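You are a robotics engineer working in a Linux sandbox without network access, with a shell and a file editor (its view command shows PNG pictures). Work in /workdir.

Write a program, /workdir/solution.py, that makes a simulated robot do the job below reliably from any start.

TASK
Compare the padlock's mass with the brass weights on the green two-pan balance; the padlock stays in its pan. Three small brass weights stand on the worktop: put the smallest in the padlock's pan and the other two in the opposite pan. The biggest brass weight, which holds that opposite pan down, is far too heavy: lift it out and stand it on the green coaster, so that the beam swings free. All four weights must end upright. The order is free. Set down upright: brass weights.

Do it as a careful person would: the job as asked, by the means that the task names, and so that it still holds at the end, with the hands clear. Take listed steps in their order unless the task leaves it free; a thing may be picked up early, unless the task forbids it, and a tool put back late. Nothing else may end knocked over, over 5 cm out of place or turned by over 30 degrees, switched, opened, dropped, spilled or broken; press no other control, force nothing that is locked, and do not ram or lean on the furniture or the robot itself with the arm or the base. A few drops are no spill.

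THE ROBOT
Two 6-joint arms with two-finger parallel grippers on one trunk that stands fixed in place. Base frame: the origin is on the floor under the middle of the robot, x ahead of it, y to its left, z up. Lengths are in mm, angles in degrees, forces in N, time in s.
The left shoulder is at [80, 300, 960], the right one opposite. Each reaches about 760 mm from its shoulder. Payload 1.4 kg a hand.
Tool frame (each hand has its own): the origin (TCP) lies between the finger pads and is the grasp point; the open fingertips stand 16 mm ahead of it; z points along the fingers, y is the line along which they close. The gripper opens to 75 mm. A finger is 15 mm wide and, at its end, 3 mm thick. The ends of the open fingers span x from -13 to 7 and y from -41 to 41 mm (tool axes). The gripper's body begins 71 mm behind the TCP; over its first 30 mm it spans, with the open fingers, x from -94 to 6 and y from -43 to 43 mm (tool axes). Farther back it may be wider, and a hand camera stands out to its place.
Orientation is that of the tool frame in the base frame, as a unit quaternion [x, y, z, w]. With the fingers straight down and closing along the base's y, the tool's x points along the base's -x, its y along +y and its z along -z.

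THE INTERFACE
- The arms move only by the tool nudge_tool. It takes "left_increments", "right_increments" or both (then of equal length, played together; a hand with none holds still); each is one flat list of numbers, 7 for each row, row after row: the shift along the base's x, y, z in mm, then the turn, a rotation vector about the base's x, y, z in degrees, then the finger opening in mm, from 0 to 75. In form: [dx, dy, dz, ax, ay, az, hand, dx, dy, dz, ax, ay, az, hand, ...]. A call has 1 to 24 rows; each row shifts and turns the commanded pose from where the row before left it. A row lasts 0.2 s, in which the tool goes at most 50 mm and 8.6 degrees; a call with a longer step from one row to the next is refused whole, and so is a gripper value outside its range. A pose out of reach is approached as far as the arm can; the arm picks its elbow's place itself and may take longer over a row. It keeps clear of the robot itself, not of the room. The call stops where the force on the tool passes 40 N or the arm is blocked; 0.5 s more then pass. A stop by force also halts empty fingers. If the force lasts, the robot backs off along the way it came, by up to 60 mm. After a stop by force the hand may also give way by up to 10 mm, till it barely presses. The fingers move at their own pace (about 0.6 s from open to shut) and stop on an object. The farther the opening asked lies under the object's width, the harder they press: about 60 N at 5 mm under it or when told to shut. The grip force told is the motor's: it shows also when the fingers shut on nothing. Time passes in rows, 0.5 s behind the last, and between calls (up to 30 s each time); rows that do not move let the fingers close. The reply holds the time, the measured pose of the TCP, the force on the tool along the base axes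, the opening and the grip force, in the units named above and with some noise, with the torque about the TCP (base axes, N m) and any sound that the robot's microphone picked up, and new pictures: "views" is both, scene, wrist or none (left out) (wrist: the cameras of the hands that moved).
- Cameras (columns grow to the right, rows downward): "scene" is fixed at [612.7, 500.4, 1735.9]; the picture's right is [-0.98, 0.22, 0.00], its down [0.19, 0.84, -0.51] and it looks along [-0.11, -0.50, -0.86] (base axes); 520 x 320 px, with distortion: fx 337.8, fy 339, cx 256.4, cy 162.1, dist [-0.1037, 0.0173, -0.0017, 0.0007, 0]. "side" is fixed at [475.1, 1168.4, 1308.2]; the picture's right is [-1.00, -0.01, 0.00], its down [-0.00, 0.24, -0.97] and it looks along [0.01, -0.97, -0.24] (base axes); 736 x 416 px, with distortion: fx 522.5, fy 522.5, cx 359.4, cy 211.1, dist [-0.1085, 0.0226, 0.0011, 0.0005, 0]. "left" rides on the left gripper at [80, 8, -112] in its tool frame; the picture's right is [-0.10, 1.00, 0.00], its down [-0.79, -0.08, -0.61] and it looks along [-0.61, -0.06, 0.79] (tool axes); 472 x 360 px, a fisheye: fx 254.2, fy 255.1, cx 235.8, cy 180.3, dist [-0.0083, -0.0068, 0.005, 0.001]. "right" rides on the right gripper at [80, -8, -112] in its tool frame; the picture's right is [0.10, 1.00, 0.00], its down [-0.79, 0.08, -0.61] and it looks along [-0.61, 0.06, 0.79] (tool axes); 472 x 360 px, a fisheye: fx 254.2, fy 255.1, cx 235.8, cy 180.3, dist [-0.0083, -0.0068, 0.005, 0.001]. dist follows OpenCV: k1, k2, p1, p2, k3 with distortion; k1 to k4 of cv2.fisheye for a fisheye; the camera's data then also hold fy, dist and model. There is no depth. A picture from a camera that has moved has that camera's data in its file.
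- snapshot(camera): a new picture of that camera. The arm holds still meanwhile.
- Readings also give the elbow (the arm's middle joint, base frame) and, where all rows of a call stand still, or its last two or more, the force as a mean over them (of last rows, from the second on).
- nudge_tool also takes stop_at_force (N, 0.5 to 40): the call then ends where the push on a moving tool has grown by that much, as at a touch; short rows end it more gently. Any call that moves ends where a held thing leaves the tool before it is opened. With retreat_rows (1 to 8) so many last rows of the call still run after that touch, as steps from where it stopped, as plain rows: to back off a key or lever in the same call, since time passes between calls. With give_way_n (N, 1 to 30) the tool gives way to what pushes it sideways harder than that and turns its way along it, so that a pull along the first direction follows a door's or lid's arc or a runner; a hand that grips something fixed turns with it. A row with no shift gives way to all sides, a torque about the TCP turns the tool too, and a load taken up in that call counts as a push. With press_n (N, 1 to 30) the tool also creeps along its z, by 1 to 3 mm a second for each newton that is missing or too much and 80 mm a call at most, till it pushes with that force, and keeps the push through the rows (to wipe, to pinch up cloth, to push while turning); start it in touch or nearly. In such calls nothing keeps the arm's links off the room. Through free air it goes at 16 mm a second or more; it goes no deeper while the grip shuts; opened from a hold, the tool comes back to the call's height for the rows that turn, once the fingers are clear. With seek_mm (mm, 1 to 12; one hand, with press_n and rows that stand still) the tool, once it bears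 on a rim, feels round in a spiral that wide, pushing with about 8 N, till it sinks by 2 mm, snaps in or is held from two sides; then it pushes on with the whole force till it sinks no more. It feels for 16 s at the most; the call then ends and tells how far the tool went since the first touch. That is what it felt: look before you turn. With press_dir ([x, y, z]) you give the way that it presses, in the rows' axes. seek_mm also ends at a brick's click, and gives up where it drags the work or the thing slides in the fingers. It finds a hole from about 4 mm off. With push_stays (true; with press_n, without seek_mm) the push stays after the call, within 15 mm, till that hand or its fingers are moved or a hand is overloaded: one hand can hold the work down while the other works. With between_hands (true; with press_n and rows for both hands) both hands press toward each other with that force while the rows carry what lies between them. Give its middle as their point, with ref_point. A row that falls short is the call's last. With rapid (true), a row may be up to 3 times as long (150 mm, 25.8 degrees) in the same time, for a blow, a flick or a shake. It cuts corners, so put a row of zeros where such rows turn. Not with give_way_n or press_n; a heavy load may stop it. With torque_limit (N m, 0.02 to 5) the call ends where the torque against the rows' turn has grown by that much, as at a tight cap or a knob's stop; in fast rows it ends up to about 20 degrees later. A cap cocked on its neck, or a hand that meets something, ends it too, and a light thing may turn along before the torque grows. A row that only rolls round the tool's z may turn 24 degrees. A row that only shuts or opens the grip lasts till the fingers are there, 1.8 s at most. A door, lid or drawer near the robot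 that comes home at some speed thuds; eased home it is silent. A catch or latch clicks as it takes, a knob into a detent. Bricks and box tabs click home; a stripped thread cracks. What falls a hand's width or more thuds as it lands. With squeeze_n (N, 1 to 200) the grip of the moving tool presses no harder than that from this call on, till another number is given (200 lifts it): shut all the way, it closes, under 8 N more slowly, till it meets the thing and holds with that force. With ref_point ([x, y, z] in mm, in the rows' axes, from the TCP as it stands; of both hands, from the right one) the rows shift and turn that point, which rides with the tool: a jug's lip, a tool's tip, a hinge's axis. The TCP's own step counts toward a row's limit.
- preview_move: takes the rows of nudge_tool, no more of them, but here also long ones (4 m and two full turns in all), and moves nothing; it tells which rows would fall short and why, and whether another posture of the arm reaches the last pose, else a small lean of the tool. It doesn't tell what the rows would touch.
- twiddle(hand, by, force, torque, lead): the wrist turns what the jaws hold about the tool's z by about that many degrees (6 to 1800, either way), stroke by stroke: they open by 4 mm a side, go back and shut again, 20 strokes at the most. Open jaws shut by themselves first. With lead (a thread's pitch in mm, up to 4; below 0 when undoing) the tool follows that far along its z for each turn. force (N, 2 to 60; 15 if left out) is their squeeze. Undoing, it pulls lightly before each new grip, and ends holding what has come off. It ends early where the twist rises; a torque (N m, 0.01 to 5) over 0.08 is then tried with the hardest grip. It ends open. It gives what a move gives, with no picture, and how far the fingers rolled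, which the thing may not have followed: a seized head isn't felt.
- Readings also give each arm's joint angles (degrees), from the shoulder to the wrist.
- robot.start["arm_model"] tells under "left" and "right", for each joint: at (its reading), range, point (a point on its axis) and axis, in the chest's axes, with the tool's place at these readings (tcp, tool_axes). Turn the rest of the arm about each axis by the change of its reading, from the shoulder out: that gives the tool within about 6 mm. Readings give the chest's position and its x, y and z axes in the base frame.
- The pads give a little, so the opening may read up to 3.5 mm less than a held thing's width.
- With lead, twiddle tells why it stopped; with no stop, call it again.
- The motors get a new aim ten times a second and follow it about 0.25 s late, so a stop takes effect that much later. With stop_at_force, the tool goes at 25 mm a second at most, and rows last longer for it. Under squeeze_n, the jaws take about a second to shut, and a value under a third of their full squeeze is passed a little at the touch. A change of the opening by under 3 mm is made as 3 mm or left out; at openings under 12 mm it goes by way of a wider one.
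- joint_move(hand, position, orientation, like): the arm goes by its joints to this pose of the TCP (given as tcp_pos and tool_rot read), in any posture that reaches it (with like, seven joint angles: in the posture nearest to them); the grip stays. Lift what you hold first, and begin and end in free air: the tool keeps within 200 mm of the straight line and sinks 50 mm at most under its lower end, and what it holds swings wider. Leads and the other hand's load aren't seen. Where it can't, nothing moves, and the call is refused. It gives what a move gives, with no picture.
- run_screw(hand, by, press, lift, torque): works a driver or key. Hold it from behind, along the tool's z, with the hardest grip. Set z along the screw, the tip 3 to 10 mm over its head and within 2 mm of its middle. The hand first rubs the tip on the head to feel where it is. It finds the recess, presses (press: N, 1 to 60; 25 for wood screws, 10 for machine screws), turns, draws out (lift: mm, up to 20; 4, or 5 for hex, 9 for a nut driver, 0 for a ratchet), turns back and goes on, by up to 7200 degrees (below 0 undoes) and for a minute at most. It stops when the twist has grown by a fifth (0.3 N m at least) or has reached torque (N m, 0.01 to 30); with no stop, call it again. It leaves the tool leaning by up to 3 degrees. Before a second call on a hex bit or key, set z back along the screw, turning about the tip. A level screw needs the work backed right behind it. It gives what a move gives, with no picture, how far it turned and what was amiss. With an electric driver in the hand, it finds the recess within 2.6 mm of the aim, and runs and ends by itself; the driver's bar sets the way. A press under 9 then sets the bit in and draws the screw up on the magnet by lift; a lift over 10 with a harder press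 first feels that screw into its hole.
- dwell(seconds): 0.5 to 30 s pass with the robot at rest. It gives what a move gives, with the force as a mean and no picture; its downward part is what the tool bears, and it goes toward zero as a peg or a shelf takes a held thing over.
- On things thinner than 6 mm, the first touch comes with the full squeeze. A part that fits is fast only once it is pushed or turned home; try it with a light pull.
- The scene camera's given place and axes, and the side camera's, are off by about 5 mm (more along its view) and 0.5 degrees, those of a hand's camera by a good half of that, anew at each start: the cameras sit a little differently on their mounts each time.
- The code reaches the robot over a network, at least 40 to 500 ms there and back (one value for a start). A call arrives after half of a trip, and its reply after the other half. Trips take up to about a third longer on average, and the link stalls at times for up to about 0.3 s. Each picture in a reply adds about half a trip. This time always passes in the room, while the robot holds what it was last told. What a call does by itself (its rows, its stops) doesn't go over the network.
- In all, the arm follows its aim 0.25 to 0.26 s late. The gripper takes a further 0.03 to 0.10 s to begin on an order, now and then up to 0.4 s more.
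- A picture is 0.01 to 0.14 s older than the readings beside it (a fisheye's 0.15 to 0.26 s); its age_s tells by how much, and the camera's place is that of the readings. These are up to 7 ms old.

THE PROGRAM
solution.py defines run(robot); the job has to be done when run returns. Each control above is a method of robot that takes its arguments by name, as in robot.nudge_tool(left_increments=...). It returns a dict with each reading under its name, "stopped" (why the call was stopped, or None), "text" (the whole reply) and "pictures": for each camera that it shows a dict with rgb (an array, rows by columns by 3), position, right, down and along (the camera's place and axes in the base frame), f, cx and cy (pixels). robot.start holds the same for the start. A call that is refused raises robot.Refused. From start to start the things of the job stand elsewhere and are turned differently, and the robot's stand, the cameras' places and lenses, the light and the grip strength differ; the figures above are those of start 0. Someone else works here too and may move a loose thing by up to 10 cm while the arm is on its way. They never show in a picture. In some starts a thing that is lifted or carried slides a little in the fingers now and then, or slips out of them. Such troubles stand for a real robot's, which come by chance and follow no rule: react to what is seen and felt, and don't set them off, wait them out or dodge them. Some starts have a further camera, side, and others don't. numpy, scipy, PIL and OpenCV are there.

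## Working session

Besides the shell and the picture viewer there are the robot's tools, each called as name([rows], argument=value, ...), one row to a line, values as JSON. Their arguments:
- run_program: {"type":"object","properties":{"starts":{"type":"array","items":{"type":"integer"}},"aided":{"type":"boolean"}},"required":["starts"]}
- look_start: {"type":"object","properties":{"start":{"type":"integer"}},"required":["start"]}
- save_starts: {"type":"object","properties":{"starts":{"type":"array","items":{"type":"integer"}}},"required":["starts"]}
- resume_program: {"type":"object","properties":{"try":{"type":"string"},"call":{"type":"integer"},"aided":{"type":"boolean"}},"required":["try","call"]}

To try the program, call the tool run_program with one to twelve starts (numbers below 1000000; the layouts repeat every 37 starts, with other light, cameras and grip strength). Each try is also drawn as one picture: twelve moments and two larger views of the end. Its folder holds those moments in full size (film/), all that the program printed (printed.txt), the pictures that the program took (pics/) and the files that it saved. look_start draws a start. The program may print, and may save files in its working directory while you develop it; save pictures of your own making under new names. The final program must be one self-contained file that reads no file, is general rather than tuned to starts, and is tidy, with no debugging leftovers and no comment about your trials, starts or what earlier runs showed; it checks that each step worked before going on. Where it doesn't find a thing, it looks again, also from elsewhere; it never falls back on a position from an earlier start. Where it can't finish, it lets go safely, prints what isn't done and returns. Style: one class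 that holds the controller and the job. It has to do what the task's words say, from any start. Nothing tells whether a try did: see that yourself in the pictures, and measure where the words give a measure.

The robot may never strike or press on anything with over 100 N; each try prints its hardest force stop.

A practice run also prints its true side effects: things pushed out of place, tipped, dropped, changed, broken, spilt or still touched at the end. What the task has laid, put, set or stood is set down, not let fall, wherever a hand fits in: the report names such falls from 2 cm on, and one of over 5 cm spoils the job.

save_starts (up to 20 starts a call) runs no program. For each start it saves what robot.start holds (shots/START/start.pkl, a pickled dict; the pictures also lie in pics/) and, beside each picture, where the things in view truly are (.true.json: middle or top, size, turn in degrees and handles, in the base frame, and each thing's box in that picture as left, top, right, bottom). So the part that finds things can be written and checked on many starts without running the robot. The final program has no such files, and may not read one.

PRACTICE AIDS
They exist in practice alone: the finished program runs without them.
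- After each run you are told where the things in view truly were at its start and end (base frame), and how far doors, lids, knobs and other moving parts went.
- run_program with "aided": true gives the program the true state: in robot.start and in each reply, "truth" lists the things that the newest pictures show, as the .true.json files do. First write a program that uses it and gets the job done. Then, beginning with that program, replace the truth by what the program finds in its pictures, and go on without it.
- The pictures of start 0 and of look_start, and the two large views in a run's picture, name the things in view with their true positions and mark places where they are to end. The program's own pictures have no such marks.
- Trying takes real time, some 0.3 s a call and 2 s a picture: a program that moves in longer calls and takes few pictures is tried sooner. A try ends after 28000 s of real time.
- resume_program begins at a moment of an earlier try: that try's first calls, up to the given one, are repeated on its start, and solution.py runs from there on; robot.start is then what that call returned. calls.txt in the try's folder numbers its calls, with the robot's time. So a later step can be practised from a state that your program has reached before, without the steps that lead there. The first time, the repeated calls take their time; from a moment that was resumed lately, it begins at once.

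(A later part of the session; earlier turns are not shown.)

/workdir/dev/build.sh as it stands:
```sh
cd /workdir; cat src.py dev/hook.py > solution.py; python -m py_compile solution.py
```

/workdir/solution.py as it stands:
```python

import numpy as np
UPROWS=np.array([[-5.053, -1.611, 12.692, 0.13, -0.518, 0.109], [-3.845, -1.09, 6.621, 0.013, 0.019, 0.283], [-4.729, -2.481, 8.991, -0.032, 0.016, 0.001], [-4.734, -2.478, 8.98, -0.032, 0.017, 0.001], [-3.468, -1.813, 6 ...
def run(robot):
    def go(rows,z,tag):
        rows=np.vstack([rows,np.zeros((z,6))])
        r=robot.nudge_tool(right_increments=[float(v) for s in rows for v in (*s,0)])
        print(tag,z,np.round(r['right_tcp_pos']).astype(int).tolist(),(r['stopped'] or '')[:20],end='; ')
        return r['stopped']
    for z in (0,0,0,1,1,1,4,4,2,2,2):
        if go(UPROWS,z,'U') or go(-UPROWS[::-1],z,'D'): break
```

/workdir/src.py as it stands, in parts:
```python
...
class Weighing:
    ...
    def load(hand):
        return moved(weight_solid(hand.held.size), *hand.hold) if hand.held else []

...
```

```bash
cd /workdir && sed -n 800,1250p src.py
```

```text
        bearings = (75, 285, 100, 260) if leave_room else (180, 215, 145, 250, 110, 290, 70)
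        facing = -15 * PANS[support]
        return [(k / 4, self.pan(support) + radius * heading(facing + bearing * PANS[support]))
                for k, bearing in enumerate(bearings)]

    def plan_grip(self, hand, weight, tilts):
        return self.stances(hand, weight, self.foot(weight), tilts, GRIP_GAP, self.rise(weight))

    def plan_setting(self, hand, weight, support, tilts):
        """For each tilt, the best stance and spot at which a hand can stand a weight on a support."""
        best = {}
        for cost, foot in self.spots(weight, support):
            open_tilts = [tilt for tilt in tilts if tilt not in best or best[tilt].merit < 9 - cost]
            for tilt, stance in self.stances(hand, weight, foot, open_tilts, RELEASE_GAP).items():
                stance.merit, stance.place, stance.on = stance.merit - cost, foot[:2], support
                if tilt not in best or stance.merit > best[tilt].merit:
                    best[tilt] = stance
        return best

    def plan(self, weight):
        """The hand, grip and support for a weight's next trip, by way of the worktop if need be."""
        tilts, options = range(40, 81, 4), []
        for hand in self.hands:
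            grips = self.plan_grip(hand, weight, tilts)
            for support, detour in ((weight.goal, 0), ("worktop", 7)):
                if not grips or any(option[0] > 10 - detour for option in options):
                    continue
                if support == "worktop" and hand.side * self.goal_side(weight) > 0:
                    continue
                settings = self.plan_setting(hand, weight, support, tilts)
                for grip, setting in product(grips.values(), settings.values()):
                    lean = abs(setting.tilt - grip.tilt)
                    if lean <= 12:
                        merit = min(grip.merit, setting.merit) + (grip.merit + setting.merit - 24) / 5
                        blind = max(0, grip.tilt - 56) / 4 * (weight.on not in PANS)
                        stale = sum(abs(tilt - grip.tilt) < 6 for tilt in weight.tried)
                        merit -= detour + blind + stale + lean / 8 + grip.tilt / 100
                        options.append((merit, hand, grip, support))
        if not options:
            raise RuntimeError(f"neither hand reaches the {weight.grams} g weight and its place")
        return max(options, key=lambda option: option[0])[1:]

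    def goal_side(self, weight):
        return PANS.get(weight.goal) or np.sign(self.coaster[1])

    def rise(self, weight):
        """How far a weight has to go straight up; a pan follows it to its upper stop."""
        follows = PAN_LEVEL + PAN_TRAVEL - self.level(weight.on) if weight.on in PANS else 0
        return 6 + follows

    def drawn_back(self, hand, tcp):
        """A point clear of the balance but still over the worktop, on the way from tcp to the shoulder."""
        ahead = (tcp - self.shoulder(hand)) * [1, 1, 0]
        return tcp - ahead * max(0, tcp[0] - FRONT_EDGE - 32) / ahead[0]

    @staticmethod
    def ramp(stance, height, place=None):
        """The offset at height up a stance's ramp; a load to or from place stays over the worktop."""
        slope = stance.slope if place is None else np.clip((place[0] - FRONT_EDGE - 30) / RAMP[0], 0, stance.slope)
        return height * (UP - slope * heading(stance.azimuth))

    def travel(self, hand, tcp, axes):
        """Go to a pose, drawing back from the balance on the way where that is needed."""
        start = self.pose(hand)
        height = max(start[0][2], tcp[2])
        backs = []
        for point, frame in (start, (tcp, axes)):
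            backs.append((np.r_[self.drawn_back(hand, point)[:2], height], frame))
        envelope = self.envelope(hand, max(hand.opening, self.reading[hand.name + "_width"]), self.load(hand))
        obstacles, best = self.obstacles(), None
        for stops in ([], backs[:1], backs[1:], backs):
            route = [start, *stops, (tcp, axes)]
            poses = [(a + share * (b - a), turn(share * turn_vector(b_axes @ a_axes.T)) @ a_axes)
                     for (a, a_axes), (b, b_axes) in zip(route, route[1:]) for share in np.linspace(.1, 1, 10)]
            room = min(self.clearance(envelope, obstacles, poses), 25) - 2 * len(stops)
            if (best is None or room > best[0]) and all(self.reaches(hand, *pose) for pose in poses[4:-1:5]):
                best = room, route
        if best is None:
            raise RuntimeError(f"the {hand.name} hand has no way to its next pose")
        for pose in best[1][1:]:
            self.move(hand, *pose, speed=20 if hand.held else 30)

    # ------------------------------------------------------------------ the job

    def park(self, hand):
        if not hand.parked:
            self.travel(hand, np.array([370., 350 * hand.side, 1050]), tool_axes(35, 8 * hand.side))
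            hand.parked = True

    def take_turn(self, hand):
        for other in self.hands:
            if other is not hand:
                self.park(other)

    def missing(self, weights):
        """What is still to be found in order to move these weights safely."""
        names = [name for name in ("balance", "coaster", "padlock") if getattr(self, name) is None]
        return names + [f"{weight.grams} g weight" for weight in self.weights
                        if weight.on is None and (weight in weights or weight.grams == 500)]

    def look_from(self, hand, lookout):
        """Take a registered picture from a lookout, or from as near to it as the arm reaches."""
        x, y, z, tilt, azimuth = lookout
        tcp, axes = np.array([x, y * hand.side, z], float), tool_axes(tilt, azimuth * hand.side)
        lower = (tcp - step * np.array([1, 0, 1]) for step in range(0, 50, 8))
        self.travel(hand, next((point for point in lower if self.reaches(hand, point, axes)), tcp), axes)
        hand.registered = False
        return self.look(hand, swinging=tilt > 40)

    def survey(self, weights):
        """Look over the worktop with both hands, and from further places while something is missing."""
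        for lookouts in LOOKOUTS:
            for hand in self.hands:
                self.take_turn(hand)
                for lookout, over_pan in zip(lookouts, (True, False)):
                    view = self.look_from(hand, lookout)
                    if view.registered:
                        hand.surveyed = True
                        self.scan_worktop(view)
                        if over_pan:
                            self.scan_pan(view, hand.name + " pan")
                first = lookouts is LOOKOUTS[0] and hand is self.hands[0]
                if not self.missing(self.weights if first else weights) and all(h.surveyed for h in self.hands):
                    return
            if not any(hand.registered for hand in self.hands):
                self.balance = self.padlock = None
        raise RuntimeError("not found: " + ", ".join(self.missing(weights) or ["the balance from both hands"]))

    def scan_pan(self, view, name):
        """Seek in a pan what is missing: at first, the big weight if it is down, else the padlock."""
        if self.padlock is None and self.level(name) > PAN_LEVEL:
            self.find_padlock(view, name)
        for weight in self.weights:
            if weight.on is None and (weight.goal or weight.grams == 500 and self.level(name) < PAN_LEVEL):
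                self.find_in_pan(view, weight, name)

    def sight(self, hand, weight, high):
        """Look at the weight to be picked up; if it is gone from its place, see where it went."""
        view, noted = self.look(hand) if high else self.glance(hand), weight.place
        if high and view.registered and weight.on not in PANS:
            self.scan_worktop(view)
        if weight.on and np.linalg.norm(weight.place - noted) < 20 and self.track(view, weight) is not False:
            return
        if weight.on in PANS:
            found = self.find_in_pan(view, weight, weight.on)
        else:
            found = weight.on and np.linalg.norm(weight.place - noted) >= 20
        if not found:
            weight.on = None
        raise RuntimeError(f"the {weight.grams} g weight is not where it was")

    def approach(self, hand, weight, stance):
        """Bring the open fingers round a weight, looking at it on the way."""
        self.take_turn(hand)
        self.set_fingers(hand, weight.size + GRIP_GAP)
        self.travel(hand, *self.grip_pose(weight, self.foot(weight), stance, RAMP[0]))
        self.sight(hand, weight, high=True)
        stance = self.plan_grip(hand, weight, [stance.tilt]).get(stance.tilt, stance)
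        hand.way_out = stance
        for height in RAMP[1:-1]:
            self.move(hand, *self.grip_pose(weight, self.foot(weight), stance, height), speed=15)
            self.sight(hand, weight, high=False)
        self.move(hand, *self.grip_pose(weight, self.foot(weight), stance, 2), speed=8)
        for tolerance in (1, 1, 1.5, 2.5):
            self.sight(hand, weight, high=False)
            target = self.grip_pose(weight, self.foot(weight), stance)[0]
            error = (self.pose(hand)[0] - target) @ turn(np.radians(stance.azimuth) * UP)
            if np.linalg.norm(error / [2.5, 2, 1.6]) < tolerance * weight.size ** .5 / 4:
                return
            self.trim(hand, target, 1.2)
        raise RuntimeError(f"the fingers don't get round the {weight.grams} g weight")

    def lift(self, hand, weight):
        """Grip the weight between the open fingers and take it up and clear of the balance."""
        foot, rise, in_pan = self.foot(weight), self.rise(weight), weight.on in PANS
        self.set_fingers(hand, 0)
        if not -4.2 < self.reading[hand.name + "_width"] - weight.size < 1.5:
            weight.on = None
            self.set_fingers(hand, weight.size + GRIP_GAP)
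            raise RuntimeError(f"the fingers didn't close on the {weight.grams} g weight")
        tcp, axes = self.pose(hand)
        hand.hold = (foot - tcp) @ axes * [1, 0, 1], axes.T
        hand.held, weight.on = weight, "hand"
        raised = tcp + (rise + 4) * UP
        route = [raised, raised + self.ramp(hand.way_out, RAMP[1], foot)]
        route += [self.drawn_back(hand, route[1])] * in_pan
        self.move(hand, raised, axes, speed=5)
        self.glide(hand, [(point, axes) for point in route], speed=18 if in_pan else 12)
        hand.way_out = None

    def withdraw(self, hand, height):
        """Back out along the ramp on which the hand came in."""
        tcp, axes = self.pose(hand)
        stance, hand.way_out = hand.way_out, None
        self.move(hand, tcp + self.ramp(stance, height, tcp if hand.held else None), axes, speed=12)

    def setting_pose(self, hand, stance, height):
        """The pose that brings the held weight's lowest point to its spot, or height up the ramp."""
        axes, (foot, _) = tool_axes(stance.tilt, stance.azimuth), hand.hold
        lowest = (np.vstack(self.load(hand)) @ axes[2]).min()
        tcp = np.r_[stance.place - (axes @ foot)[:2], self.level(stance.on) - lowest]
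        return tcp + self.ramp(stance, height, stance.place), axes

    def choose_setting(self, hand, support):
        """The stance that sets the held weight down most safely and nearly upright."""
        up = hand.hold[1][:, 2]
        upright = np.degrees(np.arctan2(-up[0], -up[2]))
        settings = self.plan_setting(hand, hand.held, support, upright + np.array([0, 4, -4, 8, -8, 12, 16, 20]))
        if not settings:
            raise RuntimeError(f"the {hand.name} hand can't set the weight on the {support}")
        return max(settings.values(), key=lambda s: s.merit - abs(s.tilt - upright) / 6)

    def put(self, hand, support):
        weight = hand.held
        self.measure_hold(self.look(hand, True) if self.pose(hand)[0][2] > PAN_LEVEL else self.glance(hand))
        stance = self.choose_setting(hand, support)
        for _ in range(4):
            self.travel(hand, *self.setting_pose(hand, stance, RAMP[0]))
            view, noted = self.look(hand, swinging=support in PANS), stance.place
            self.measure_hold(view)
            if view.registered:
                self.scan_worktop(view)
            stance = self.choose_setting(hand, support)
            if np.linalg.norm(stance.place - noted) < 20 and (view.registered or support not in PANS):
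                break
        else:
            raise RuntimeError(f"no clear sight of the {support}")
        hand.way_out = stance
        self.move(hand, *self.setting_pose(hand, stance, RAMP[1]), speed=15)
        self.measure_hold(self.look(hand) if support in PANS else self.glance(hand))
        target, axes = self.setting_pose(hand, stance, 0)
        self.move(hand, target + 11 * UP, axes, speed=10)
        if support in PANS:
            self.trim(hand, target + 10 * UP, 2.5)
        self.lower(hand, target, axes, support)
        tcp, axes = self.pose(hand)
        weight.on, weight.place = support, (tcp + axes @ hand.hold[0])[:2]
        hand.held, hand.burden = None, 0.
        self.set_fingers(hand, weight.size + RELEASE_GAP)
        self.move(hand, self.pose(hand)[0] + 10 * UP, axes, speed=6)
        for height in (RAMP[1], 16, 16):
            hand.way_out = stance
            self.withdraw(hand, height)
            if self.track(self.look(hand, True) if support in PANS else self.glance(hand), weight):
                return
        weight.on = None
        raise RuntimeError(f"the {weight.grams} g weight doesn't stand where it was put")

    def lower(self, hand, target, axes, support):
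        """Ease the held weight down until a firm support stops it, or a raised pan gives a little."""
        yields = support in PANS and self.level(support) > PAN_LEVEL - PAN_TRAVEL + 5
        self.glide(hand, [(target + UP, axes)], speed=4)
        if not yields:
            self.glide(hand, [], speed=4, bearing=False)
        behind = 0.
        for _ in range(10):
            height = self.pose(hand)[0][2]
            if behind > 5 or height < target[2] - (2 if yields else 12):
                return
            self.send(hand, [np.r_[-1.5 * UP, 0, 0, 0]] * 2 + [np.zeros(6)])
            behind = max(0, behind + 3 - 1.3 * (height - self.pose(hand)[0][2]))

    def recover(self):
        """Bring the hands clear after a failed step, standing a held weight on the worktop first."""
        for hand in self.hands:
            if hand.way_out:
                self.withdraw(hand, 70)
            if hand.held:
                self.put(hand, "worktop")

    def prepare(self):
        for hand in self.hands:
            tcp, _ = self.pose(hand)
            self.move(hand, np.r_[tcp[:2], WORKTOP + 75], tool_axes(15, 0))
        for name in ("scene", "side"):
            if self.balance is None and name in self.robot.start["pictures"]:
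                self.find_balance(self.new_view(self.robot.start["pictures"][name]))

    def undone(self):
        return [weight for weight in self.weights if weight.goal is None or weight.on != weight.goal]

    def carry(self, weight):
        """Take a weight to its place, or as far toward it as one hand can."""
        self.recover()
        if self.missing([weight]):
            self.survey([weight])
        opposite, = set(PANS) - {self.padlock.on}
        for each in self.weights:
            each.goal = {500: "coaster", 20: self.padlock.on}.get(each.grams, opposite)
        if weight.on != weight.goal:
            hand, grip, support = self.plan(weight)
            weight.tried.append(grip.tilt)
            self.approach(hand, weight, grip)
            weight.tried.pop()
            self.lift(hand, weight)
            self.put(hand, support)

    def attempt(self, step, *arguments):
        try:
            step(*arguments)
        except (RuntimeError, self.robot.Refused) as trouble:
            print(f"Trouble: {trouble}.")
            return False
        return True

    def inspect(self):
        """Check the finished work: the big weight stands on the coaster and the beam hangs free."""
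        big = self.weights[0]
        hand = self.hands[int(self.coaster[1] < 0)]
        self.take_turn(hand)
        for lookouts in LOOKOUTS:
            view = self.look_from(hand, lookouts[0])
            if view.registered and abs(self.balance[3]) < PAN_TRAVEL - 3:
                self.scan_worktop(view)
                if big.on == "coaster" and self.track(view, big):
                    return
        for weight in self.weights:
            weight.on = None
        raise RuntimeError("the beam isn't seen to hang free with the big weight on the coaster")

    def run(self):
        self.attempt(self.prepare)
        for _ in range(2):
            while any(weight.failures < 6 for weight in self.undone()):
                weight = min(self.undone(), key=lambda w: w.failures // 3)
                weight.failures += not self.attempt(self.carry, weight)
            if self.undone() or self.attempt(self.inspect):
                break
        self.attempt(self.recover)
        for hand in self.hands:
            self.attempt(self.park, hand)
        for weight in self.undone():
            print(f"Not done: the {weight.grams} g weight is not seen in its place.")


def run(robot):
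    Weighing(robot).run()
```

```bash
cd /workdir && cp src.py dev/src_v3.py && sh dev/build.sh && cat dev/hook.py && cat dev/lg.sh dev/tr.sh
```

```text
# ---- dev hook
import pickle, copy, sys, time, traceback
def run(robot):
    np.set_printoptions(precision=1, suppress=True, linewidth=200)
    out = open('log.txt', 'w'); looks = []; sends = []; depth = [0]; goods = []
    def log(*a): out.write(' ' * depth[0] + ' '.join(str(x) for x in a).replace('  ', ' ').replace('[ ', '[') + '\n'); out.flush()
    def tr(s):
        T = {}
        for q in s.reading.get('truth', []) or []:
            if 'size' in q and 'weight' in q['name']: T[q['name'].split()[0]] = (*q['centre'][:2], q['foot_top_z'][0], q['tilt'])
        return ' '.join(f"{k}:{','.join(str(int(x)) for x in v)}" for k, v in T.items())
    def wrap(name, after=None, before=None):
        f = getattr(Weighing, name)
        def g(s, *a, **k):
            if before: log(name, before(s, *a, **k)); depth[0] += 1
            n = len(goods)
            try: r = f(s, *a, **k)
            except Exception as e:
                if before: log('!!', name, repr(e))
                raise
            finally:
                if before: depth[0] -= 1
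            if after: log(name, after(s, r, goods[n:], *a, **k))
            return r
        setattr(Weighing, name, g)
    f0 = Weighing.fit
    def fit(s, *a, **k):
        r = f0(s, *a, **k); goods.append(round(float(r.good), 2)); return r
    Weighing.fit = fit
    s0 = Weighing.send; N = [0]
    def send(s, hand, steps, **o):
        N[0] += 1
        try: s0(s, hand, steps, **o)
        finally:
            r = s.reading; sends.append((N[0], hand.name, np.array(steps), {k: v for k, v in r.items() if k not in ('pictures', 'truth')}, hand.held and hand.held.grams, hand.burden, hand.lag.copy(), sys._getframe(1).f_code.co_name))
            if o.get('views'): looks.append((N[0], hand.name, r, copy.deepcopy({k: v for k, v in vars(s).items() if k not in ('robot', 'reading')})))
            else: log(f"#{N[0]} {r['t']:.0f}s", sys._getframe(1).f_code.co_name, hand.name[0], len(steps), s.pose(hand)[0], 'w', r[hand.name + '_width'], 'f', np.array(r[hand.name + '_force']).round(), r['stopped'] or '', r['text'].partition('sound')[2][:60])
    Weighing.send = send
    st = lambda x: x and f"t{x.tilt:.0f} az{x.azimuth:.0f} sl{x.slope} m{x.merit:.1f}"
    W = lambda s: ' '.join(f"{w.grams}:{w.on}{w.place if w.on else ''}" for w in s.weights)
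    wrap('glance', lambda s, r, g, h: f"#{N[0]} {h.name[0]} T {tr(s)}")
    wrap('look', lambda s, r, g, h, *a, **k: f"#{N[0]} {h.name[0]} {r.registered} {max(g or [0])}/{len(g)} sh{h.shift} sk{np.degrees(turn_vector(h.skew))} sw{s.balance[3] if s.balance is not None else 0:.1f}")
    wrap('scan_worktop', lambda s, r, g, v: f"{g} {W(s)} c{s.coaster}")
    wrap('track', lambda s, r, g, v, w: f"{r} {g} {w.grams} {w.place} shz{v.hand.shift[2]:.1f}")
    wrap('find_in_pan', lambda s, r, g, v, w, n: f"{r} {g} {w.grams} {w.place}")
    wrap('measure_hold', lambda s, r, g, v: f"{g} {v.hand.hold[0]} up{np.degrees(np.arctan2(-v.hand.hold[1][0,2],-v.hand.hold[1][2,2])):.1f}")
    wrap('plan', lambda s, r, g, w: f"{w.grams} {r[0].name} {st(r[1])} {r[2]} bal{s.balance}")
    wrap('choose_setting', lambda s, r, g, *a: f"{st(r)} {r.place}")
    wrap('approach', None, lambda s, h, w, x: f"{h.name} {w.grams}")
    wrap('lift', None, lambda s, h, w: f"{h.name} {w.grams}")
    wrap('inspect', None, lambda s: '')
    e0 = Weighing.eases_off
    def eo(s, h):
        d = h.command - s.read_pose(h)[0]; r = e0(s, h)
        if r: log('EASED', d)
        return r
    Weighing.eases_off = eo
    wrap('put', None, lambda s, h, x: f"{h.name} {x}")
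    wrap('lower', None, lambda s, h, t, *a: f"{t}")
    wrap('survey', None, lambda s, w: w[0].grams)
    wrap('trim', None, lambda s, h, t, *a: f"{t}")
    wrap('move', None, lambda s, h, t, *a, **k: f"{t}")
    try: Weighing(robot).run()
    except Exception: log(traceback.format_exc()); raise
    finally: pickle.dump((robot.start, looks), open('log.pkl', 'wb')); pickle.dump((robot.start['arm_model'], robot.start['chest position'], sends), open('sends.pkl', 'wb'))
# lg.sh RUN : condensed log
grep -v '^ *move \|^ *trim \|set_fingers\|scan_work' /workdir/runs/$1/log.txt | sed 's/ T .*//; s/ f \[.*//; s/^ *//' 
# tr.sh RUN [n] : context of each trouble
grep -v '^ *move \|^ *trim ' /workdir/runs/$1/log.txt | sed 's/^ *//; s/; the commanded.*//; s/RuntimeError//' | grep -B${2:-7} '^!! \(approach\|lift\|inspect\|put\|survey\)' | cut -c1-${3:-175}
```

run_program(starts=[98,110,68,70], aided=true)

```text
start 98: the program ran to its end; ended at 616 s after 304 calls; force stops 0; side effects: none; picture: runs/021_start98/film.png
truly, at the start (base frame, mm): 20 g brass weight middle [534.0, 121.0, 909.0], turned -66.0 degrees; left balance pan top [680.0, 99.0, 1012.0], turned -90.0 degrees; 100 g brass weight middle [527.0, -108.0, 915.0], turned 8.0 degrees; right balance pan top [680.0, -99.0, 980.0], turned -90.0 degrees; 50 g brass weight middle [661.0, -170.0, 912.0], turned 70.0 degrees; 500 g brass weight middle [700.0, -99.0, 1006.0], turned 0.0 degrees; green coaster middle [544.0, 248.0, 902.0], turned -107.0 degrees; dishwasher start button middle [508.0, -212.0, 783.0], slid to -0.0 (shut 0.0, open 2.0); dishwasher power button middle [508.0, 126.0, 783.0], slid to -0.0 (shut 0.0, open 2.0); dishwasher program dial middle [499.0, 67.0, 789.0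], turned to -0.0 degrees (shut 0.0, open 240.0); black patterned coffee saucer middle [713.0, 310.0, 908.0], turned 0.0 degrees; black patterned coffee cup middle [720.0, 313.0, 931.0], turned 19.0 degrees; right balance pan middle [680.0, -99.0, 982.0], turned to -9.0 degrees (shut -12.0, open 12.0); left balance pan middle [680.0, 99.0, 1013.0], turned to -9.0 degrees (shut -12.0, open 12.0); padlock middle [695.0, 96.0, 1019.0], turned 0.0 degrees; two-pan balance middle [680.0, 0.0, 967.0], turned -90.0 degrees
truly, at the end (base frame, mm): 20 g brass weight middle [655.0, 106.0, 989.0], turned -63.0 degrees; left balance pan top [679.0, 98.0, 980.0], turned -90.0 degrees; 100 g brass weight middle [653.0, 76.0, 995.0], turned 22.0 degrees; right balance pan top [680.0, -99.0, 1012.0], turned -90.0 degrees; 50 g brass weight middle [654.0, -113.0, 1024.0], turned 46.0 degrees; 500 g brass weight middle [545.0, 255.0, 931.0], turned 31.0 degrees; green coaster middle [544.0, 248.0, 902.0], turned -107.0 degrees; dishwasher start button middle [508.0, -212.0, 783.0], slid to -0.0 (shut 0.0, open 2.0); black patterned coffee cup middle [720.0, 313.0, 931.0], turned 19.0 degrees; black patterned coffee saucer middle [713.0, 310.0, 908.0], turned 0.0 degrees; dishwasher power button middle [508.0, 126.0, 783.0], slid to -0.0 (shut 0.0, open 2.0); left balance pan middle [679.0, 98.0, 982.0], turned to 9.0 degrees (shut -12.0, open 12.0); dishwasher program dial middle [499.0, 67.0, 789.0], turned to -0.0 degrees (shut 0.0, open 240.0); padlock middle [695.0, 96.0, 988.0], turned 1.0 degrees; right balance pan middle [680.0, -99.0, 1013.0], turned to 9.0 degrees (shut -12.0, open 12.0); water glass middle [730.0, 590.0, 963.0], turned 25.0 degrees
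truly, parts that move: dishwasher start button slides from 0 (shut) to 2 (open) mm: -0 at the start, -0 to -0 on the way, -0 at the end; dishwasher power button slides from 0 (shut) to 2 (open) mm: -0 at the start, -0 to -0 on the way, -0 at the end; dishwasher program dial turns from 0 (shut) to 240 (open) degrees: -0 at the start, -0 to -0 on the way, -0 at the end; right balance pan turns from -12 (shut) to 12 (open) degrees: -9 at the start, -9 to -9 on the way, -9 at the end; left balance pan turns from -12 (shut) to 12 (open) degrees: -9 at the start, -9 to -9 on the way, -9 at the end; balance beam turns from -9 (shut) to 9 (open) degrees: 9 at the start, -9 to 9 on the way, -9 at the end; right balance pan turns from -12 (shut) to 12 (open) degrees: 9 at the start, 9 to 9 on the way, 9 at the end; left balance pan turns from -12 (shut) to 12 (open) degrees: 9 at the start, 9 to 9 on the way, 9 at the end
Trouble: the right hand doesn't get where it is sent.
Trouble: the 50 g weight is not where it was.
Trouble: the right hand doesn't get where it is sent.
Trouble: the beam isn't seen to hang free with the big weight on the coaster.
Trouble: the 20 g weight is not where it was.
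Trouble: the fingers didn't close on the 20 g weight.
Trouble: the fingers didn't close on the 20 g weight.
Trouble: the fingers don't get round the 20 g weight.
Trouble: a pose is out of the right arm's reach.
Trouble: the right hand doesn't get where it is sent.
Trouble: the right hand doesn't get where it is sent.
Trouble: the right hand doesn't get where it is sent.
Trouble: the right hand doesn't get where it is sent.

start 110: the program ran to its end; ended at 299 s after 160 calls; force stops 0; side effects: none; picture: runs/021_start110/film.png
truly, at the start (base frame, mm): 20 g brass weight middle [612.0, 25.0, 909.0], turned -177.0 degrees; left balance pan top [680.0, 49.0, 1012.0], turned -90.0 degrees; 100 g brass weight middle [598.0, -150.0, 915.0], turned -90.0 degrees; right balance pan top [680.0, -149.0, 980.0], turned -90.0 degrees; 50 g brass weight middle [566.0, -98.0, 912.0], turned -86.0 degrees; 500 g brass weight middle [700.0, -149.0, 1006.0], turned 0.0 degrees; green coaster middle [541.0, 170.0, 902.0], turned -108.0 degrees; dishwasher start button middle [508.0, -262.0, 783.0], slid to -0.0 (shut 0.0, open 2.0); dishwasher power button middle [508.0, 76.0, 783.0], slid to -0.0 (shut 0.0, open 2.0); dishwasher program dial middle [499.0, 17.0, 789.0], turned to 0.0 degrees (shut 0.0, open 240.0); black patterned coffee saucer middle [713.0, 260.0, 908.0], turned 0.0 degrees; black patterned coffee cup middle [720.0, 263.0, 931.0], turned 19.0 degrees; right balance pan middle [680.0, -149.0, 982.0], turned to -9.0 degrees (shut -12.0, open 12.0); two-pan balance middle [680.0, -50.0, 967.0], turned -90.0 degrees; balance beam middle [680.0, -50.0, 965.0], turned to 9.0 degrees (shut -9.0, open 9.0); corner drawer middle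 [717.0, 492.0, 765.0], slid to 0.0 (shut 0.0, open 379.0)
truly, at the end (base frame, mm): 20 g brass weight middle [651.0, 60.0, 1005.0], turned -177.0 degrees; left balance pan top [680.0, 50.0, 996.0], turned -90.0 degrees; 100 g brass weight middle [695.0, -172.0, 1011.0], turned -96.0 degrees; right balance pan top [680.0, -150.0, 996.0], turned -90.0 degrees; 50 g brass weight middle [655.0, -158.0, 1008.0], turned -95.0 degrees; 500 g brass weight middle [549.0, 178.0, 931.0], turned 43.0 degrees; green coaster middle [541.0, 170.0, 902.0], turned -108.0 degrees; dishwasher start button middle [508.0, -262.0, 783.0], slid to -0.0 (shut 0.0, open 2.0); black patterned coffee cup middle [720.0, 263.0, 931.0], turned 19.0 degrees; right balance pan middle [680.0, -150.0, 997.0], turned to 0.0 degrees (shut -12.0, open 12.0); black patterned coffee saucer middle [713.0, 260.0, 908.0], turned 0.0 degrees; dishwasher power button middle [508.0, 76.0, 783.0], slid to -0.0 (shut 0.0, open 2.0); water glass middle [730.0, 540.0, 963.0], turned 25.0 degrees; left balance pan middle [680.0, 50.0, 997.0], turned to 0.0 degrees (shut -12.0, open 12.0); dishwasher program dial middle [499.0, 17.0, 789.0], turned to 0.0 degrees (shut 0.0, open 240.0); balance beam middle [680.0, -50.0, 965.0], turned to -0.0 degrees (shut -9.0, open 9.0)
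truly, parts that move: dishwasher start button slides from 0 (shut) to 2 (open) mm: -0 at the start, -0 to -0 on the way, -0 at the end; dishwasher power button slides from 0 (shut) to 2 (open) mm: -0 at the start, -0 to -0 on the way, -0 at the end; dishwasher program dial turns from 0 (shut) to 240 (open) degrees: 0 at the start, 0 to 0 on the way, 0 at the end; right balance pan turns from -12 (shut) to 12 (open) degrees: -9 at the start, -9 to -9 on the way, -9 at the end; balance beam turns from -9 (shut) to 9 (open) degrees: 9 at the start, -9 to 9 on the way, -0 at the end; corner drawer slides from 0 (shut) to 379 (open) mm: 0 at the start, 0 to 0 on the way, 0 at the end; left balance pan turns from -12 (shut) to 12 (open) degrees: -9 at the start, -9 to -9 on the way, -9 at the end; coffee machine button slides from 0 (shut) to 3 (open) mm: -0 at the start, -0 to -0 on the way, -0 at the end
Trouble: the right hand doesn't get where it is sent.
Trouble: the right hand doesn't get where it is sent.
Trouble: the right hand doesn't get where it is sent.
Trouble: the 20 g weight is not where it was.

start 68: the program ran to its end; ended at 410 s after 206 calls; force stops 0; side effects: weight tipped; 100 g brass weight was let fall 4 cm into its place; picture: runs/021_start68/film.png
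truly, at the start (base frame, mm): 20 g brass weight middle [606.0, 89.0, 909.0], turned 23.0 degrees; left balance pan top [680.0, 49.0, 1012.0], turned -90.0 degrees; 100 g brass weight middle [534.0, -349.0, 915.0], turned 0.0 degrees; right balance pan top [680.0, -149.0, 980.0], turned -90.0 degrees; 50 g brass weight middle [528.0, -71.0, 912.0], turned 83.0 degrees; 500 g brass weight middle [700.0, -149.0, 1006.0], turned 0.0 degrees; green coaster middle [574.0, 216.0, 902.0], turned 62.0 degrees; dishwasher start button middle [508.0, -262.0, 783.0], slid to -0.0 (shut 0.0, open 2.0); dishwasher power button middle [508.0, 76.0, 783.0], slid to -0.0 (shut 0.0, open 2.0); dishwasher program dial middle [499.0, 17.0, 789.0], turned to -0.0 degrees (shut 0.0, open 240.0); black patterned coffee saucer middle [713.0, 260.0, 908.0], turned 0.0 degrees; black patterned coffee cup middle [720.0, 263.0, 931.0], turned 19.0 degrees; right balance pan middle [680.0, -149.0, 982.0], turned to -9.0 degrees (shut -12.0, open 12.0); two-pan balance middle [680.0, -50.0, 967.0], turned -90.0 degrees; balance beam middle [680.0, -50.0, 965.0], turned to 9.0 degrees (shut -9.0, open 9.0); corner drawer middle [717.0, 492.0, 765.0], slid to 0.0 (shut 0.0, open 379.0)
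truly, at the end (base frame, mm): 20 g brass weight middle [654.0, 57.0, 989.0], turned 22.0 degrees; left balance pan top [680.0, 49.0, 980.0], turned -90.0 degrees; 100 g brass weight middle [566.0, -373.0, 913.0], turned 33.0 degrees; right balance pan top [680.0, -149.0, 1012.0], turned -90.0 degrees; 50 g brass weight middle [695.0, -174.0, 1024.0], turned 68.0 degrees; 500 g brass weight middle [575.0, 217.0, 931.0], turned 57.0 degrees; green coaster middle [574.0, 216.0, 902.0], turned 62.0 degrees; dishwasher start button middle [508.0, -262.0, 783.0], slid to -0.0 (shut 0.0, open 2.0); right balance pan middle [680.0, -149.0, 1013.0], turned to 9.0 degrees (shut -12.0, open 12.0); black patterned coffee cup middle [720.0, 263.0, 931.0], turned 19.0 degrees; black patterned coffee saucer middle [713.0, 260.0, 908.0], turned 0.0 degrees; dishwasher power button middle [508.0, 76.0, 783.0], slid to -0.0 (shut 0.0, open 2.0); water glass middle [730.0, 540.0, 963.0], turned 25.0 degrees; balance beam middle [680.0, -50.0, 965.0], turned to -9.0 degrees (shut -9.0, open 9.0); left balance pan middle [680.0, 49.0, 982.0], turned to 9.0 degrees (shut -12.0, open 12.0); dishwasher program dial middle [499.0, 17.0, 789.0], turned to -0.0 degrees (shut 0.0, open 240.0)
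truly, parts that move: dishwasher start button slides from 0 (shut) to 2 (open) mm: -0 at the start, -0 to -0 on the way, -0 at the end; dishwasher power button slides from 0 (shut) to 2 (open) mm: -0 at the start, -0 to -0 on the way, -0 at the end; dishwasher program dial turns from 0 (shut) to 240 (open) degrees: -0 at the start, -0 to -0 on the way, -0 at the end; right balance pan turns from -12 (shut) to 12 (open) degrees: -9 at the start, -9 to -9 on the way, -9 at the end; balance beam turns from -9 (shut) to 9 (open) degrees: 9 at the start, -9 to 9 on the way, -9 at the end; corner drawer slides from 0 (shut) to 379 (open) mm: 0 at the start, 0 to 0 on the way, 0 at the end; left balance pan turns from -12 (shut) to 12 (open) degrees: -9 at the start, -9 to -9 on the way, -9 at the end; coffee machine button slides from 0 (shut) to 3 (open) mm: -0 at the start, -0 to -0 on the way, -0 at the end
Trouble: the 100 g weight slipped out.
Trouble: the 100 g weight slipped out.
Trouble: the 100 g weight is not where it was.
Trouble: the 100 g weight is not where it was.
Trouble: the 100 g weight is not where it was.
Trouble: the 100 g weight is not where it was.
Not done: the 100 g weight is not seen in its place.

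start 70: the program ran to its end; ended at 480 s after 225 calls; force stops 0; side effects: none; picture: runs/021_start70/film.png
truly, at the start (base frame, mm): 20 g brass weight middle [540.0, 79.0, 909.0], turned -39.0 degrees; left balance pan top [680.0, 99.0, 1012.0], turned -90.0 degrees; 100 g brass weight middle [616.0, -224.0, 915.0], turned -135.0 degrees; right balance pan top [680.0, -99.0, 980.0], turned -90.0 degrees; 50 g brass weight middle [534.0, 11.0, 912.0], turned -129.0 degrees; 500 g brass weight middle [700.0, -99.0, 1006.0], turned 0.0 degrees; green coaster middle [561.0, 247.0, 902.0], turned -19.0 degrees; dishwasher start button middle [508.0, -212.0, 783.0], slid to -0.0 (shut 0.0, open 2.0); dishwasher power button middle [508.0, 126.0, 783.0], slid to -0.0 (shut 0.0, open 2.0); dishwasher program dial middle [499.0, 67.0, 789.0], turned to 0.0 degrees (shut 0.0, open 240.0); black patterned coffee saucer middle [713.0, 310.0, 908.0], turned 0.0 degrees; black patterned coffee cup middle [720.0, 313.0, 931.0], turned 19.0 degrees; right balance pan middle [680.0, -99.0, 982.0], turned to -9.0 degrees (shut -12.0, open 12.0); left balance pan middle [680.0, 99.0, 1013.0], turned to -9.0 degrees (shut -12.0, open 12.0); padlock middle [695.0, 96.0, 1019.0], turned 0.0 degrees; two-pan balance middle [680.0, 0.0, 967.0], turned -90.0 degrees
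truly, at the end (base frame, mm): 20 g brass weight middle [658.0, 108.0, 1005.0], turned -32.0 degrees; left balance pan top [680.0, 100.0, 996.0], turned -90.0 degrees; 100 g brass weight middle [694.0, -120.0, 1011.0], turned -129.0 degrees; right balance pan top [680.0, -100.0, 996.0], turned -90.0 degrees; 50 g brass weight middle [656.0, -106.0, 1008.0], turned -157.0 degrees; 500 g brass weight middle [560.0, 245.0, 931.0], turned 52.0 degrees; green coaster middle [561.0, 247.0, 902.0], turned -19.0 degrees; dishwasher start button middle [508.0, -212.0, 783.0], slid to -0.0 (shut 0.0, open 2.0); black patterned coffee cup middle [720.0, 313.0, 931.0], turned 19.0 degrees; black patterned coffee saucer middle [713.0, 310.0, 908.0], turned 0.0 degrees; dishwasher power button middle [508.0, 126.0, 783.0], slid to -0.0 (shut 0.0, open 2.0); left balance pan middle [680.0, 100.0, 997.0], turned to 0.0 degrees (shut -12.0, open 12.0); right balance pan middle [680.0, -100.0, 997.0], turned to 0.0 degrees (shut -12.0, open 12.0); dishwasher program dial middle [499.0, 67.0, 789.0], turned to 0.0 degrees (shut 0.0, open 240.0); padlock middle [695.0, 98.0, 1003.0], turned 0.0 degrees; water glass middle [730.0, 590.0, 963.0], turned 25.0 degrees
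truly, parts that move: dishwasher start button slides from 0 (shut) to 2 (open) mm: -0 at the start, -0 to -0 on the way, -0 at the end; dishwasher power button slides from 0 (shut) to 2 (open) mm: -0 at the start, -0 to -0 on the way, -0 at the end; dishwasher program dial turns from 0 (shut) to 240 (open) degrees: 0 at the start, 0 to 0 on the way, 0 at the end; right balance pan turns from -12 (shut) to 12 (open) degrees: -9 at the start, -9 to -9 on the way, -9 at the end; left balance pan turns from -12 (shut) to 12 (open) degrees: -9 at the start, -9 to -9 on the way, -9 at the end; balance beam turns from -9 (shut) to 9 (open) degrees: 9 at the start, -9 to 9 on the way, -0 at the end; right balance pan turns from -12 (shut) to 12 (open) degrees: 9 at the start, 9 to 9 on the way, 9 at the end; left balance pan turns from -12 (shut) to 12 (open) degrees: 9 at the start, 9 to 9 on the way, 9 at the end
Trouble: the right hand doesn't get where it is sent.
Trouble: the 100 g weight is not where it was.
Trouble: the beam isn't seen to hang free with the big weight on the coaster.
Trouble: the 20 g weight is not where it was.
Trouble: the 50 g weight is not where it was.
Trouble: the beam isn't seen to hang free with the big weight on the coaster.
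Not done: the 500 g weight is not seen in its place.
Not done: the 20 g weight is not seen in its place.
Not done: the 100 g weight is not seen in its place.
Not done: the 50 g weight is not seen in its place.
```

```bash
cd /workdir && grep -n 'EASED' runs/021_start*/log.txt; sh dev/tr.sh 021_start110 12 200 | head -80
```

```text
runs/021_start110/log.txt:83:  EASED [2.9 2.2 26.7]
runs/021_start110/log.txt:89: EASED [-1. -0.3 26.8]
runs/021_start110/log.txt:96:  EASED [2.3 -0.4 21.6]
runs/021_start110/log.txt:145:  EASED [3.6 -1.2 20.2]
runs/021_start110/log.txt:153:  EASED [-2. -1. 22.1]
runs/021_start70/log.txt:86:  EASED [-2.2 3.8 19.8]
runs/021_start98/log.txt:98:  EASED [-2.7 3.1 35. ]
runs/021_start98/log.txt:564:  EASED [-1.5  2.3 -21.4]
runs/021_start98/log.txt:570:  EASED [-0.3  2.1 -20.1]
runs/021_start98/log.txt:578:  EASED [0.6  1.7 -20.1]
runs/021_start98/log.txt:585:  EASED [-0.6  1.3 -20. ]
runs/021_start98/log.txt:668:  EASED [9.1 5.3 33.9]
runs/021_start98/log.txt:675:  EASED [9.3 3.9 38.4]
runs/021_start98/log.txt:681: EASED [10.1 -1.3 40.5]
runs/021_start98/log.txt:686: EASED [13.4 4.3 34.4]
measure_hold [0.58] [14.  0.1 15.1] up62.8
#31 65s glide r 6 [533.4 168.1 940. ] w 44.3 f [-4. -4. -5.] 
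lower [532.5 166.5 924.4]
#32 67s glide r 8 [535. 168.4 932.4] w 44.3 f [2. 2. -2.] 
#33 69s glide r 8 [534.6 167.9 929.8] w 44.3 f [-4. -3. 1.] 
#34 70s lower r 3 [534.8 167.8 929.7] w 44.3 f [-2. -3. 3.] 
#35 72s lower r 3 [535. 167.8 929.6] w 44.3 f [-2. -2. 4.] 
#36 73s set_fingers r 2 [535.1 167.9 928. ] w 59.4 f [-1. -1. 2.] 
#37 74s glide r 5 [533.1 166.6 928.8] w 59.4 f [-3. -3. -1.] 
#38 76s eases_off r 4 [536.6 170.4 923.2] w 59.4 f [5. 4. 1.] 
EASED [2.9 2.2 26.7]
!! move ("the right hand doesn't get where it is sent")
!! put ("the right hand doesn't get where it is sent")
#39 79s glide r 12 [507.2 140.3 966.2] w 59.4 f [6. 4. -0.] 
#40 80s eases_off r 4 [506. 139.8 953.5] w 59.4 f [1. 1. 2.] 
EASED [-1. -0.3 26.8]
!! move ("the right hand doesn't get where it is sent")
plan 20 left t56 az-2 sl0.5 m3.8 left pan bal[675.1 -55.1 -0. -15.9]
approach left 20
#41 88s glide r 23 [370.3 -347.6 1037.5] w 59.4 f [-2. 1. -1.] 
#42 89s eases_off r 4 [368.7 -348. 1016.7] w 59.4 f [3. -0. 2.] 
EASED [2.3 -0.4 21.6]
!! move ("the right hand doesn't get where it is sent")
!! approach ("the right hand doesn't get where it is sent")
plan 20 left t56 az-2 sl0.5 m3.8 left pan bal[675.1 -55.1 -0. -15.9]
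approach left 20
#43 93s glide r 4 [369.9 -349.7 1048. ] w 59.4 f [0. 2. -2.] 
#44 94s set_fingers l 2 [369.7 350.1 1050.6] w 37.0 f [2. -1. 2.] 
#45 99s glide l 22 [558.2 22.3 997.9] w 37.0 f [-5. 4. -0.] 
glance #46 l T 20:612,25,900,0 100:598,-150,900,0 50:566,-98,900,0 500:549,178,905,0
look #46 l True 0.41/1 sh[-8.6 1.5 -2. ] sk[0.9 0.1 4.7] sw-15.9
scan_worktop [0.46, 0.54, 0.25, 0.6] 500:coaster[540.3 173.2] 20:worktop[603.4 22.3] 100:worktop[588.8 -154.7] 50:worktop[557.4 -101.6] c[535.1 168.1]
track True [0.47] 20 [605.6 22.1] shz-1.2
#47 102s glide l 7 [576.  23.5 951.2] w 37.0 f [0. -2. 1.] 
glance #48 l T 20:562,58,900,0 100:598,-150,900,0 50:566,-98,900,0 500:549,178,905,0
track False [0.07] 20 [605.6 22.1] shz-1.2
!! approach ('the 20 g weight is not where it was')
```

```bash
cd /workdir && cat dev/sd.py; python3 -c "
import pickle
a,c,s=pickle.load(open('runs/021_start110/sends.pkl','rb'))
print(s[36][3]['text'])
print(s[36][3].keys())
"; grep -h 'commanded' runs/0*/log.txt | cut -c1-300 | head -3; python3 dev/sd.py 021_start110 20 43
```

```text
import sys,pickle,numpy as np
sys.path.insert(0,'/workdir');from src import *
np.set_printoptions(precision=1,suppress=True,linewidth=190)
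def chain(run):
    am,cp,S=pickle.load(open(f'/workdir/runs/{run}/sends.pkl','rb'))
    st=pickle.load(open(f'/workdir/runs/{run}/log.pkl','rb'))[0]
    j=Weighing.__new__(Weighing);j.robot=Record(start=st);j.reading=st
    H={n:Record(name=n) for n in('left','right')};cmd={}
    for n in H: cmd[n]=j.read_pose(H[n])
    out=[]
    for N,name,steps,r,g,burden,lag,who in S:
        p,R=cmd[name]
        for s in steps: p=p+s[:3];R=turn(s[3:])@R
        j.reading=r;h=H[name];q=j.angles(h)
        if r['stopped']: p,R=j.read_pose(h)
        cmd[name]=p,R
        qa=j.inverse(h,p,R,q);J=j.forward(h,q)[2]
        out.append(Record(N=N,name=name,who=who,g=g,burden=burden,lag=lag,q=q,qa=qa,Jz=J[2],d=p-j.read_pose(h)[0],stopped=r['stopped'],p=j.read_pose(h)[0],steps=steps))
    return out
if __name__=='__main__':
    for o in chain(sys.argv[1]):
        if int(sys.argv[2])<=o.N<=int(sys.argv[3]): print(o.N,o.name[0],o.who,o.g,f'{o.burden:.1f}',o.p,'cmd-meas',o.d,'sum',o.steps.sum(0)[:3],'dq',None if o.qa is None else np.degrees(o.qa-o.q),'lag',np.degrees(o.lag),'STOP' if o.stopped else '')
t: 74.3
left_tcp_pos: [379.8, 348.5, 1047.3]
left_tool_rot: [-0.108, 0.949, 0.015, 0.297]
left_force: [1.3, -0.8, 1.1]
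left_mean force: [1.44, -0.15, 0.29]
left_torque: [0.03, 0.05, 0.07]
left_width: 75.0
left_finger_force: 0.0
left_joint angles: [-9.1, -9.7, 0.0, 102.0, 53.0, 90.2, 3.9]
left_elbow: [36.1, 296.0, 1220.1]
right_tcp_pos: [549.9, 169.0, 920.7]
right_tool_rot: [-0.337, 0.787, 0.22, 0.468]
right_force: [-2.7, -3.3, -1.4]
right_mean force: [-2.67, -2.64, -1.69]
right_torque: [0.05, -0.01, 0.0]
right_width: 59.4
right_finger_force: 0.0
right_joint angles: [42.5, 55.4, 0.0, 57.0, 5.5, 84.8, -0.8]
right_elbow: [235.1, -140.1, 1109.9]
right joints allow a turn about the tool's z of: [120.0, -110.0]
chest position: [0.0, 0.0, 959.9]
chest axes: [[1.0, 0.0, 0.0], [0.0, 1.0, 0.0], [0.0, 0.0, 1.0]]
dict_keys(['stopped', 'text', 't', 'left_tcp_pos', 'left_tool_rot', 'left_force', 'left_mean force', 'left_torque', 'left_width', 'left_finger_force', 'left_joint angles', 'left_elbow', 'right_tcp_pos', 'right_tool_rot', 'right_force', 'right_mean force', 'right_torque', 'right_width', 'right_finger_force', 'right_joint angles', 'right_elbow', "right joints allow a turn about the tool's z of", 'chest position', 'chest axes'])
  #39 80s glide r 6 [537.2 258.4 920.7] w 43.7 f [-1. -0. 0.] stopped in row 6 (right hand): the arm was blocked; the commanded pose is now the measured one 
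  !! lower RuntimeError('the right arm was stopped: stopped in row 6 (right hand): the arm was blocked; the commanded pose is now the measured one')
 !! put RuntimeError('the right arm was stopped: stopped in row 6 (right hand): the arm was blocked; the commanded pose is now the measured one')
20 r glide None 0.0 [ 705.9 -154.6 1007.2] cmd-meas [ 1.6 -1.7 -7.7] sum [ 5.3  0.4 -9.2] dq [-0.2  0.8 -0.1 -0.1 -0.2  0. ] lag [-0.1  0.6 -0.  -0.3 -0.2 -0.2] 
21 r glide None 0.0 [ 703.  -154.9  997.2] cmd-meas [ -1.5  -1.4 -13.8] sum [ -6.   -0.  -16.1] dq [-0.1  0.8  0.6  0.3  0.2  0.2] lag [-0.   0.6  0.3  0.3 -0.   0.2] 
22 r glance None 0.0 [ 703.  -154.9  997.1] cmd-meas [ -1.5  -1.4 -13.7] sum [0. 0. 0.] dq [-0.1  0.8  0.5  0.3  0.2  0.2] lag [0.  0.6 0.3 0.3 0.1 0.2] 
23 r set_fingers None 0.0 [ 702.2 -155.   992.9] cmd-meas [-0.7 -1.3 -9.5] sum [0. 0. 0.] dq [-0.   0.5  0.6 -0.1  0.3  0.1] lag [0.  0.6 0.3 0.3 0.1 0.2] 
24 r glide 500 4.9 [ 702.3 -155.3 1034.1] cmd-meas [11.7  1.5 52.3] sum [ 12.6   2.5 103. ] dq [-0.  -1.5 -2.4 -4.8  0.5  0.1] lag [ 0.   0.6 -0.3  0.3  0.1  0.2] 
25 r glide 500 4.9 [ 533.8 -192.4 1071.9] cmd-meas [ 9.4  3.  48.9] sum [-170.8  -35.6   34.4] dq [ 0.3 -2.5 -1.  -5.8  0.7  0.2] lag [ 0.1 -0.6  0.3 -0.3  0.2  0.2] 
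26 r glance 500 4.9 [ 533.7 -192.4 1071.8] cmd-meas [ 9.5  3.  49. ] sum [0. 0. 0.] dq [ 0.3 -2.5 -1.  -5.8  0.7  0.2] lag [ 0.1 -0.6  0.3 -0.3  0.2  0.2] 
27 r glide 500 4.9 [ 534.2  152.4 1000.2] cmd-meas [ 8.  13.5 50.7] sum [ -1.  355.3 -69.9] dq [ 0.3 -1.3 -2.3 -5.  -0.3 -0.3] lag [ 0.1  0.6 -0.3  0.3 -0.2 -0.2] 
28 r glance 500 4.9 [ 534.1  152.4 1000.2] cmd-meas [ 8.1 13.5 50.7] sum [0. 0. 0.] dq [ 0.4 -1.3 -2.4 -4.9 -0.1 -0.4] lag [ 0.1  0.6 -0.3  0.3 -0.2 -0.2] 
29 r glide 500 4.9 [540.6 160.7 948.8] cmd-meas [12.2 14.7 53.3] sum [ 10.6   9.5 -48.8] dq [ 0.3 -1.8 -1.2 -6.7  0.3 -0.1] lag [ 0.1  0.6  0.3 -0.3  0.2 -0.2] 
30 r glance 500 4.9 [540.5 160.7 948.8] cmd-meas [12.3 14.7 53.3] sum [0. 0. 0.] dq [ 0.3 -1.8 -1.3 -6.7  0.3 -0.1] lag [ 0.1  0.6  0.3 -0.3  0.2 -0.2] 
31 r glide 500 4.9 [550.2 170.5 931.9] cmd-meas [12.8 14.8 56.1] sum [ 10.2  10.  -14.2] dq [ 0.2 -1.6 -1.8 -6.4  0.3  0.4] lag [ 0.1  0.6 -0.3 -0.3  0.2  0.2] 
32 r glide 500 4.9 [551.8 170.8 924.3] cmd-meas [10.9 11.1 42.9] sum [ -0.3  -3.5 -20.8] dq [-0.  -1.2 -1.5 -4.7 -0.2  0.4] lag [-0.1  0.6  0.3 -0.3 -0.1  0.2] 
33 r glide 500 0.0 [551.4 170.3 921.7] cmd-meas [ -1.4  -0.8 -13.6] sum [-12.7 -12.3 -59. ] dq [ 0.   1.3 -0.5  0.8  0.   0. ] lag [-0.1  0.6  0.3 -0.3 -0.2  0.2] 
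34 r lower 500 0.0 [551.6 170.2 921.6] cmd-meas [ -1.6  -0.7 -16.5] sum [ 0.  0. -3.] dq [ 0.1  1.4 -0.1  0.3  0.   0. ] lag [-0.1  0.6  0.3 -0.3 -0.2  0.2] 
35 r lower 500 0.0 [551.8 170.2 921.5] cmd-meas [ -1.8  -0.7 -19.4] sum [ 0.  0. -3.] dq [ 0.1  1.6  0.2 -0.1 -0.   0. ] lag [-0.1  0.6  0.3 -0.3 -0.2  0.2] 
36 r set_fingers None 0.0 [551.9 170.3 919.9] cmd-meas [ -1.9  -0.8 -17.8] sum [0. 0. 0.] dq [ 0.1  1.4  0.2 -0.   0.   0. ] lag [-0.1  0.6  0.3 -0.3 -0.2  0.2] 
37 r glide None 0.0 [549.9 169.  920.7] cmd-meas [1.1 1.5 7.3] sum [ 1.   1.  25.9] dq [ 0.1 -0.3 -0.6  0.2  0.1 -0.1] lag [-0.1 -0.6 -0.3  0.3  0.   0.1] 
38 r eases_off None 0.0 [553.4 172.8 915.1] cmd-meas [ -5.3  -4.5 -13.8] sum [ -2.9  -2.2 -26.7] dq [ 0.   0.2  0.6  1.8  0.1 -0.1] lag [-0.1 -0.6 -0.3  0.3 -0.1  0.1] 
39 r glide None 0.0 [524.  142.7 958.1] cmd-meas [-2.8 -1.   7.4] sum [-26.9 -26.6  64.2] dq [ 0.2 -1.   0.1  1.   0.2 -0.3] lag [-0.1 -0.6  0.3  0.3 -0.2 -0.2] 
40 r eases_off None 0.0 [522.8 142.2 945.4] cmd-meas [-0.6 -0.2 -6.7] sum [  1.    0.3 -26.8] dq [ 0.1  0.6  0.1  0.1  0.1 -0.3] lag [-0.1 -0.6  0.3  0.3 -0.2 -0.1] 
41 r glide None 0.0 [ 387.1 -345.2 1029.4] cmd-meas [ 0.5 -1.   2.2] sum [-134.6 -488.3   92.9] dq [-0.1  0.5 -1.   0.9  0.1 -0. ] lag [-0.1  0.6 -0.3  0.3 -0.2 -0.2] 
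42 r eases_off None 0.0 [ 385.5 -345.6 1008.6] cmd-meas [-0.2 -0.3  1.4] sum [ -2.3   0.4 -21.6] dq [-0.  -0.3  0.  -0.   0.  -0. ] lag [-0.1  0.3 -0.3  0.3 -0.2 -0.2] 
43 r glide None 0.0 [ 386.7 -347.3 1039.9] cmd-meas [-0.2 -0.2  4. ] sum [ 1.2 -1.7 33.8] dq [-0.1 -0.1 -0.8  0.6  0.   0.3] lag [-0.1  0.2 -0.3  0.3 -0.2  0.2] 
```

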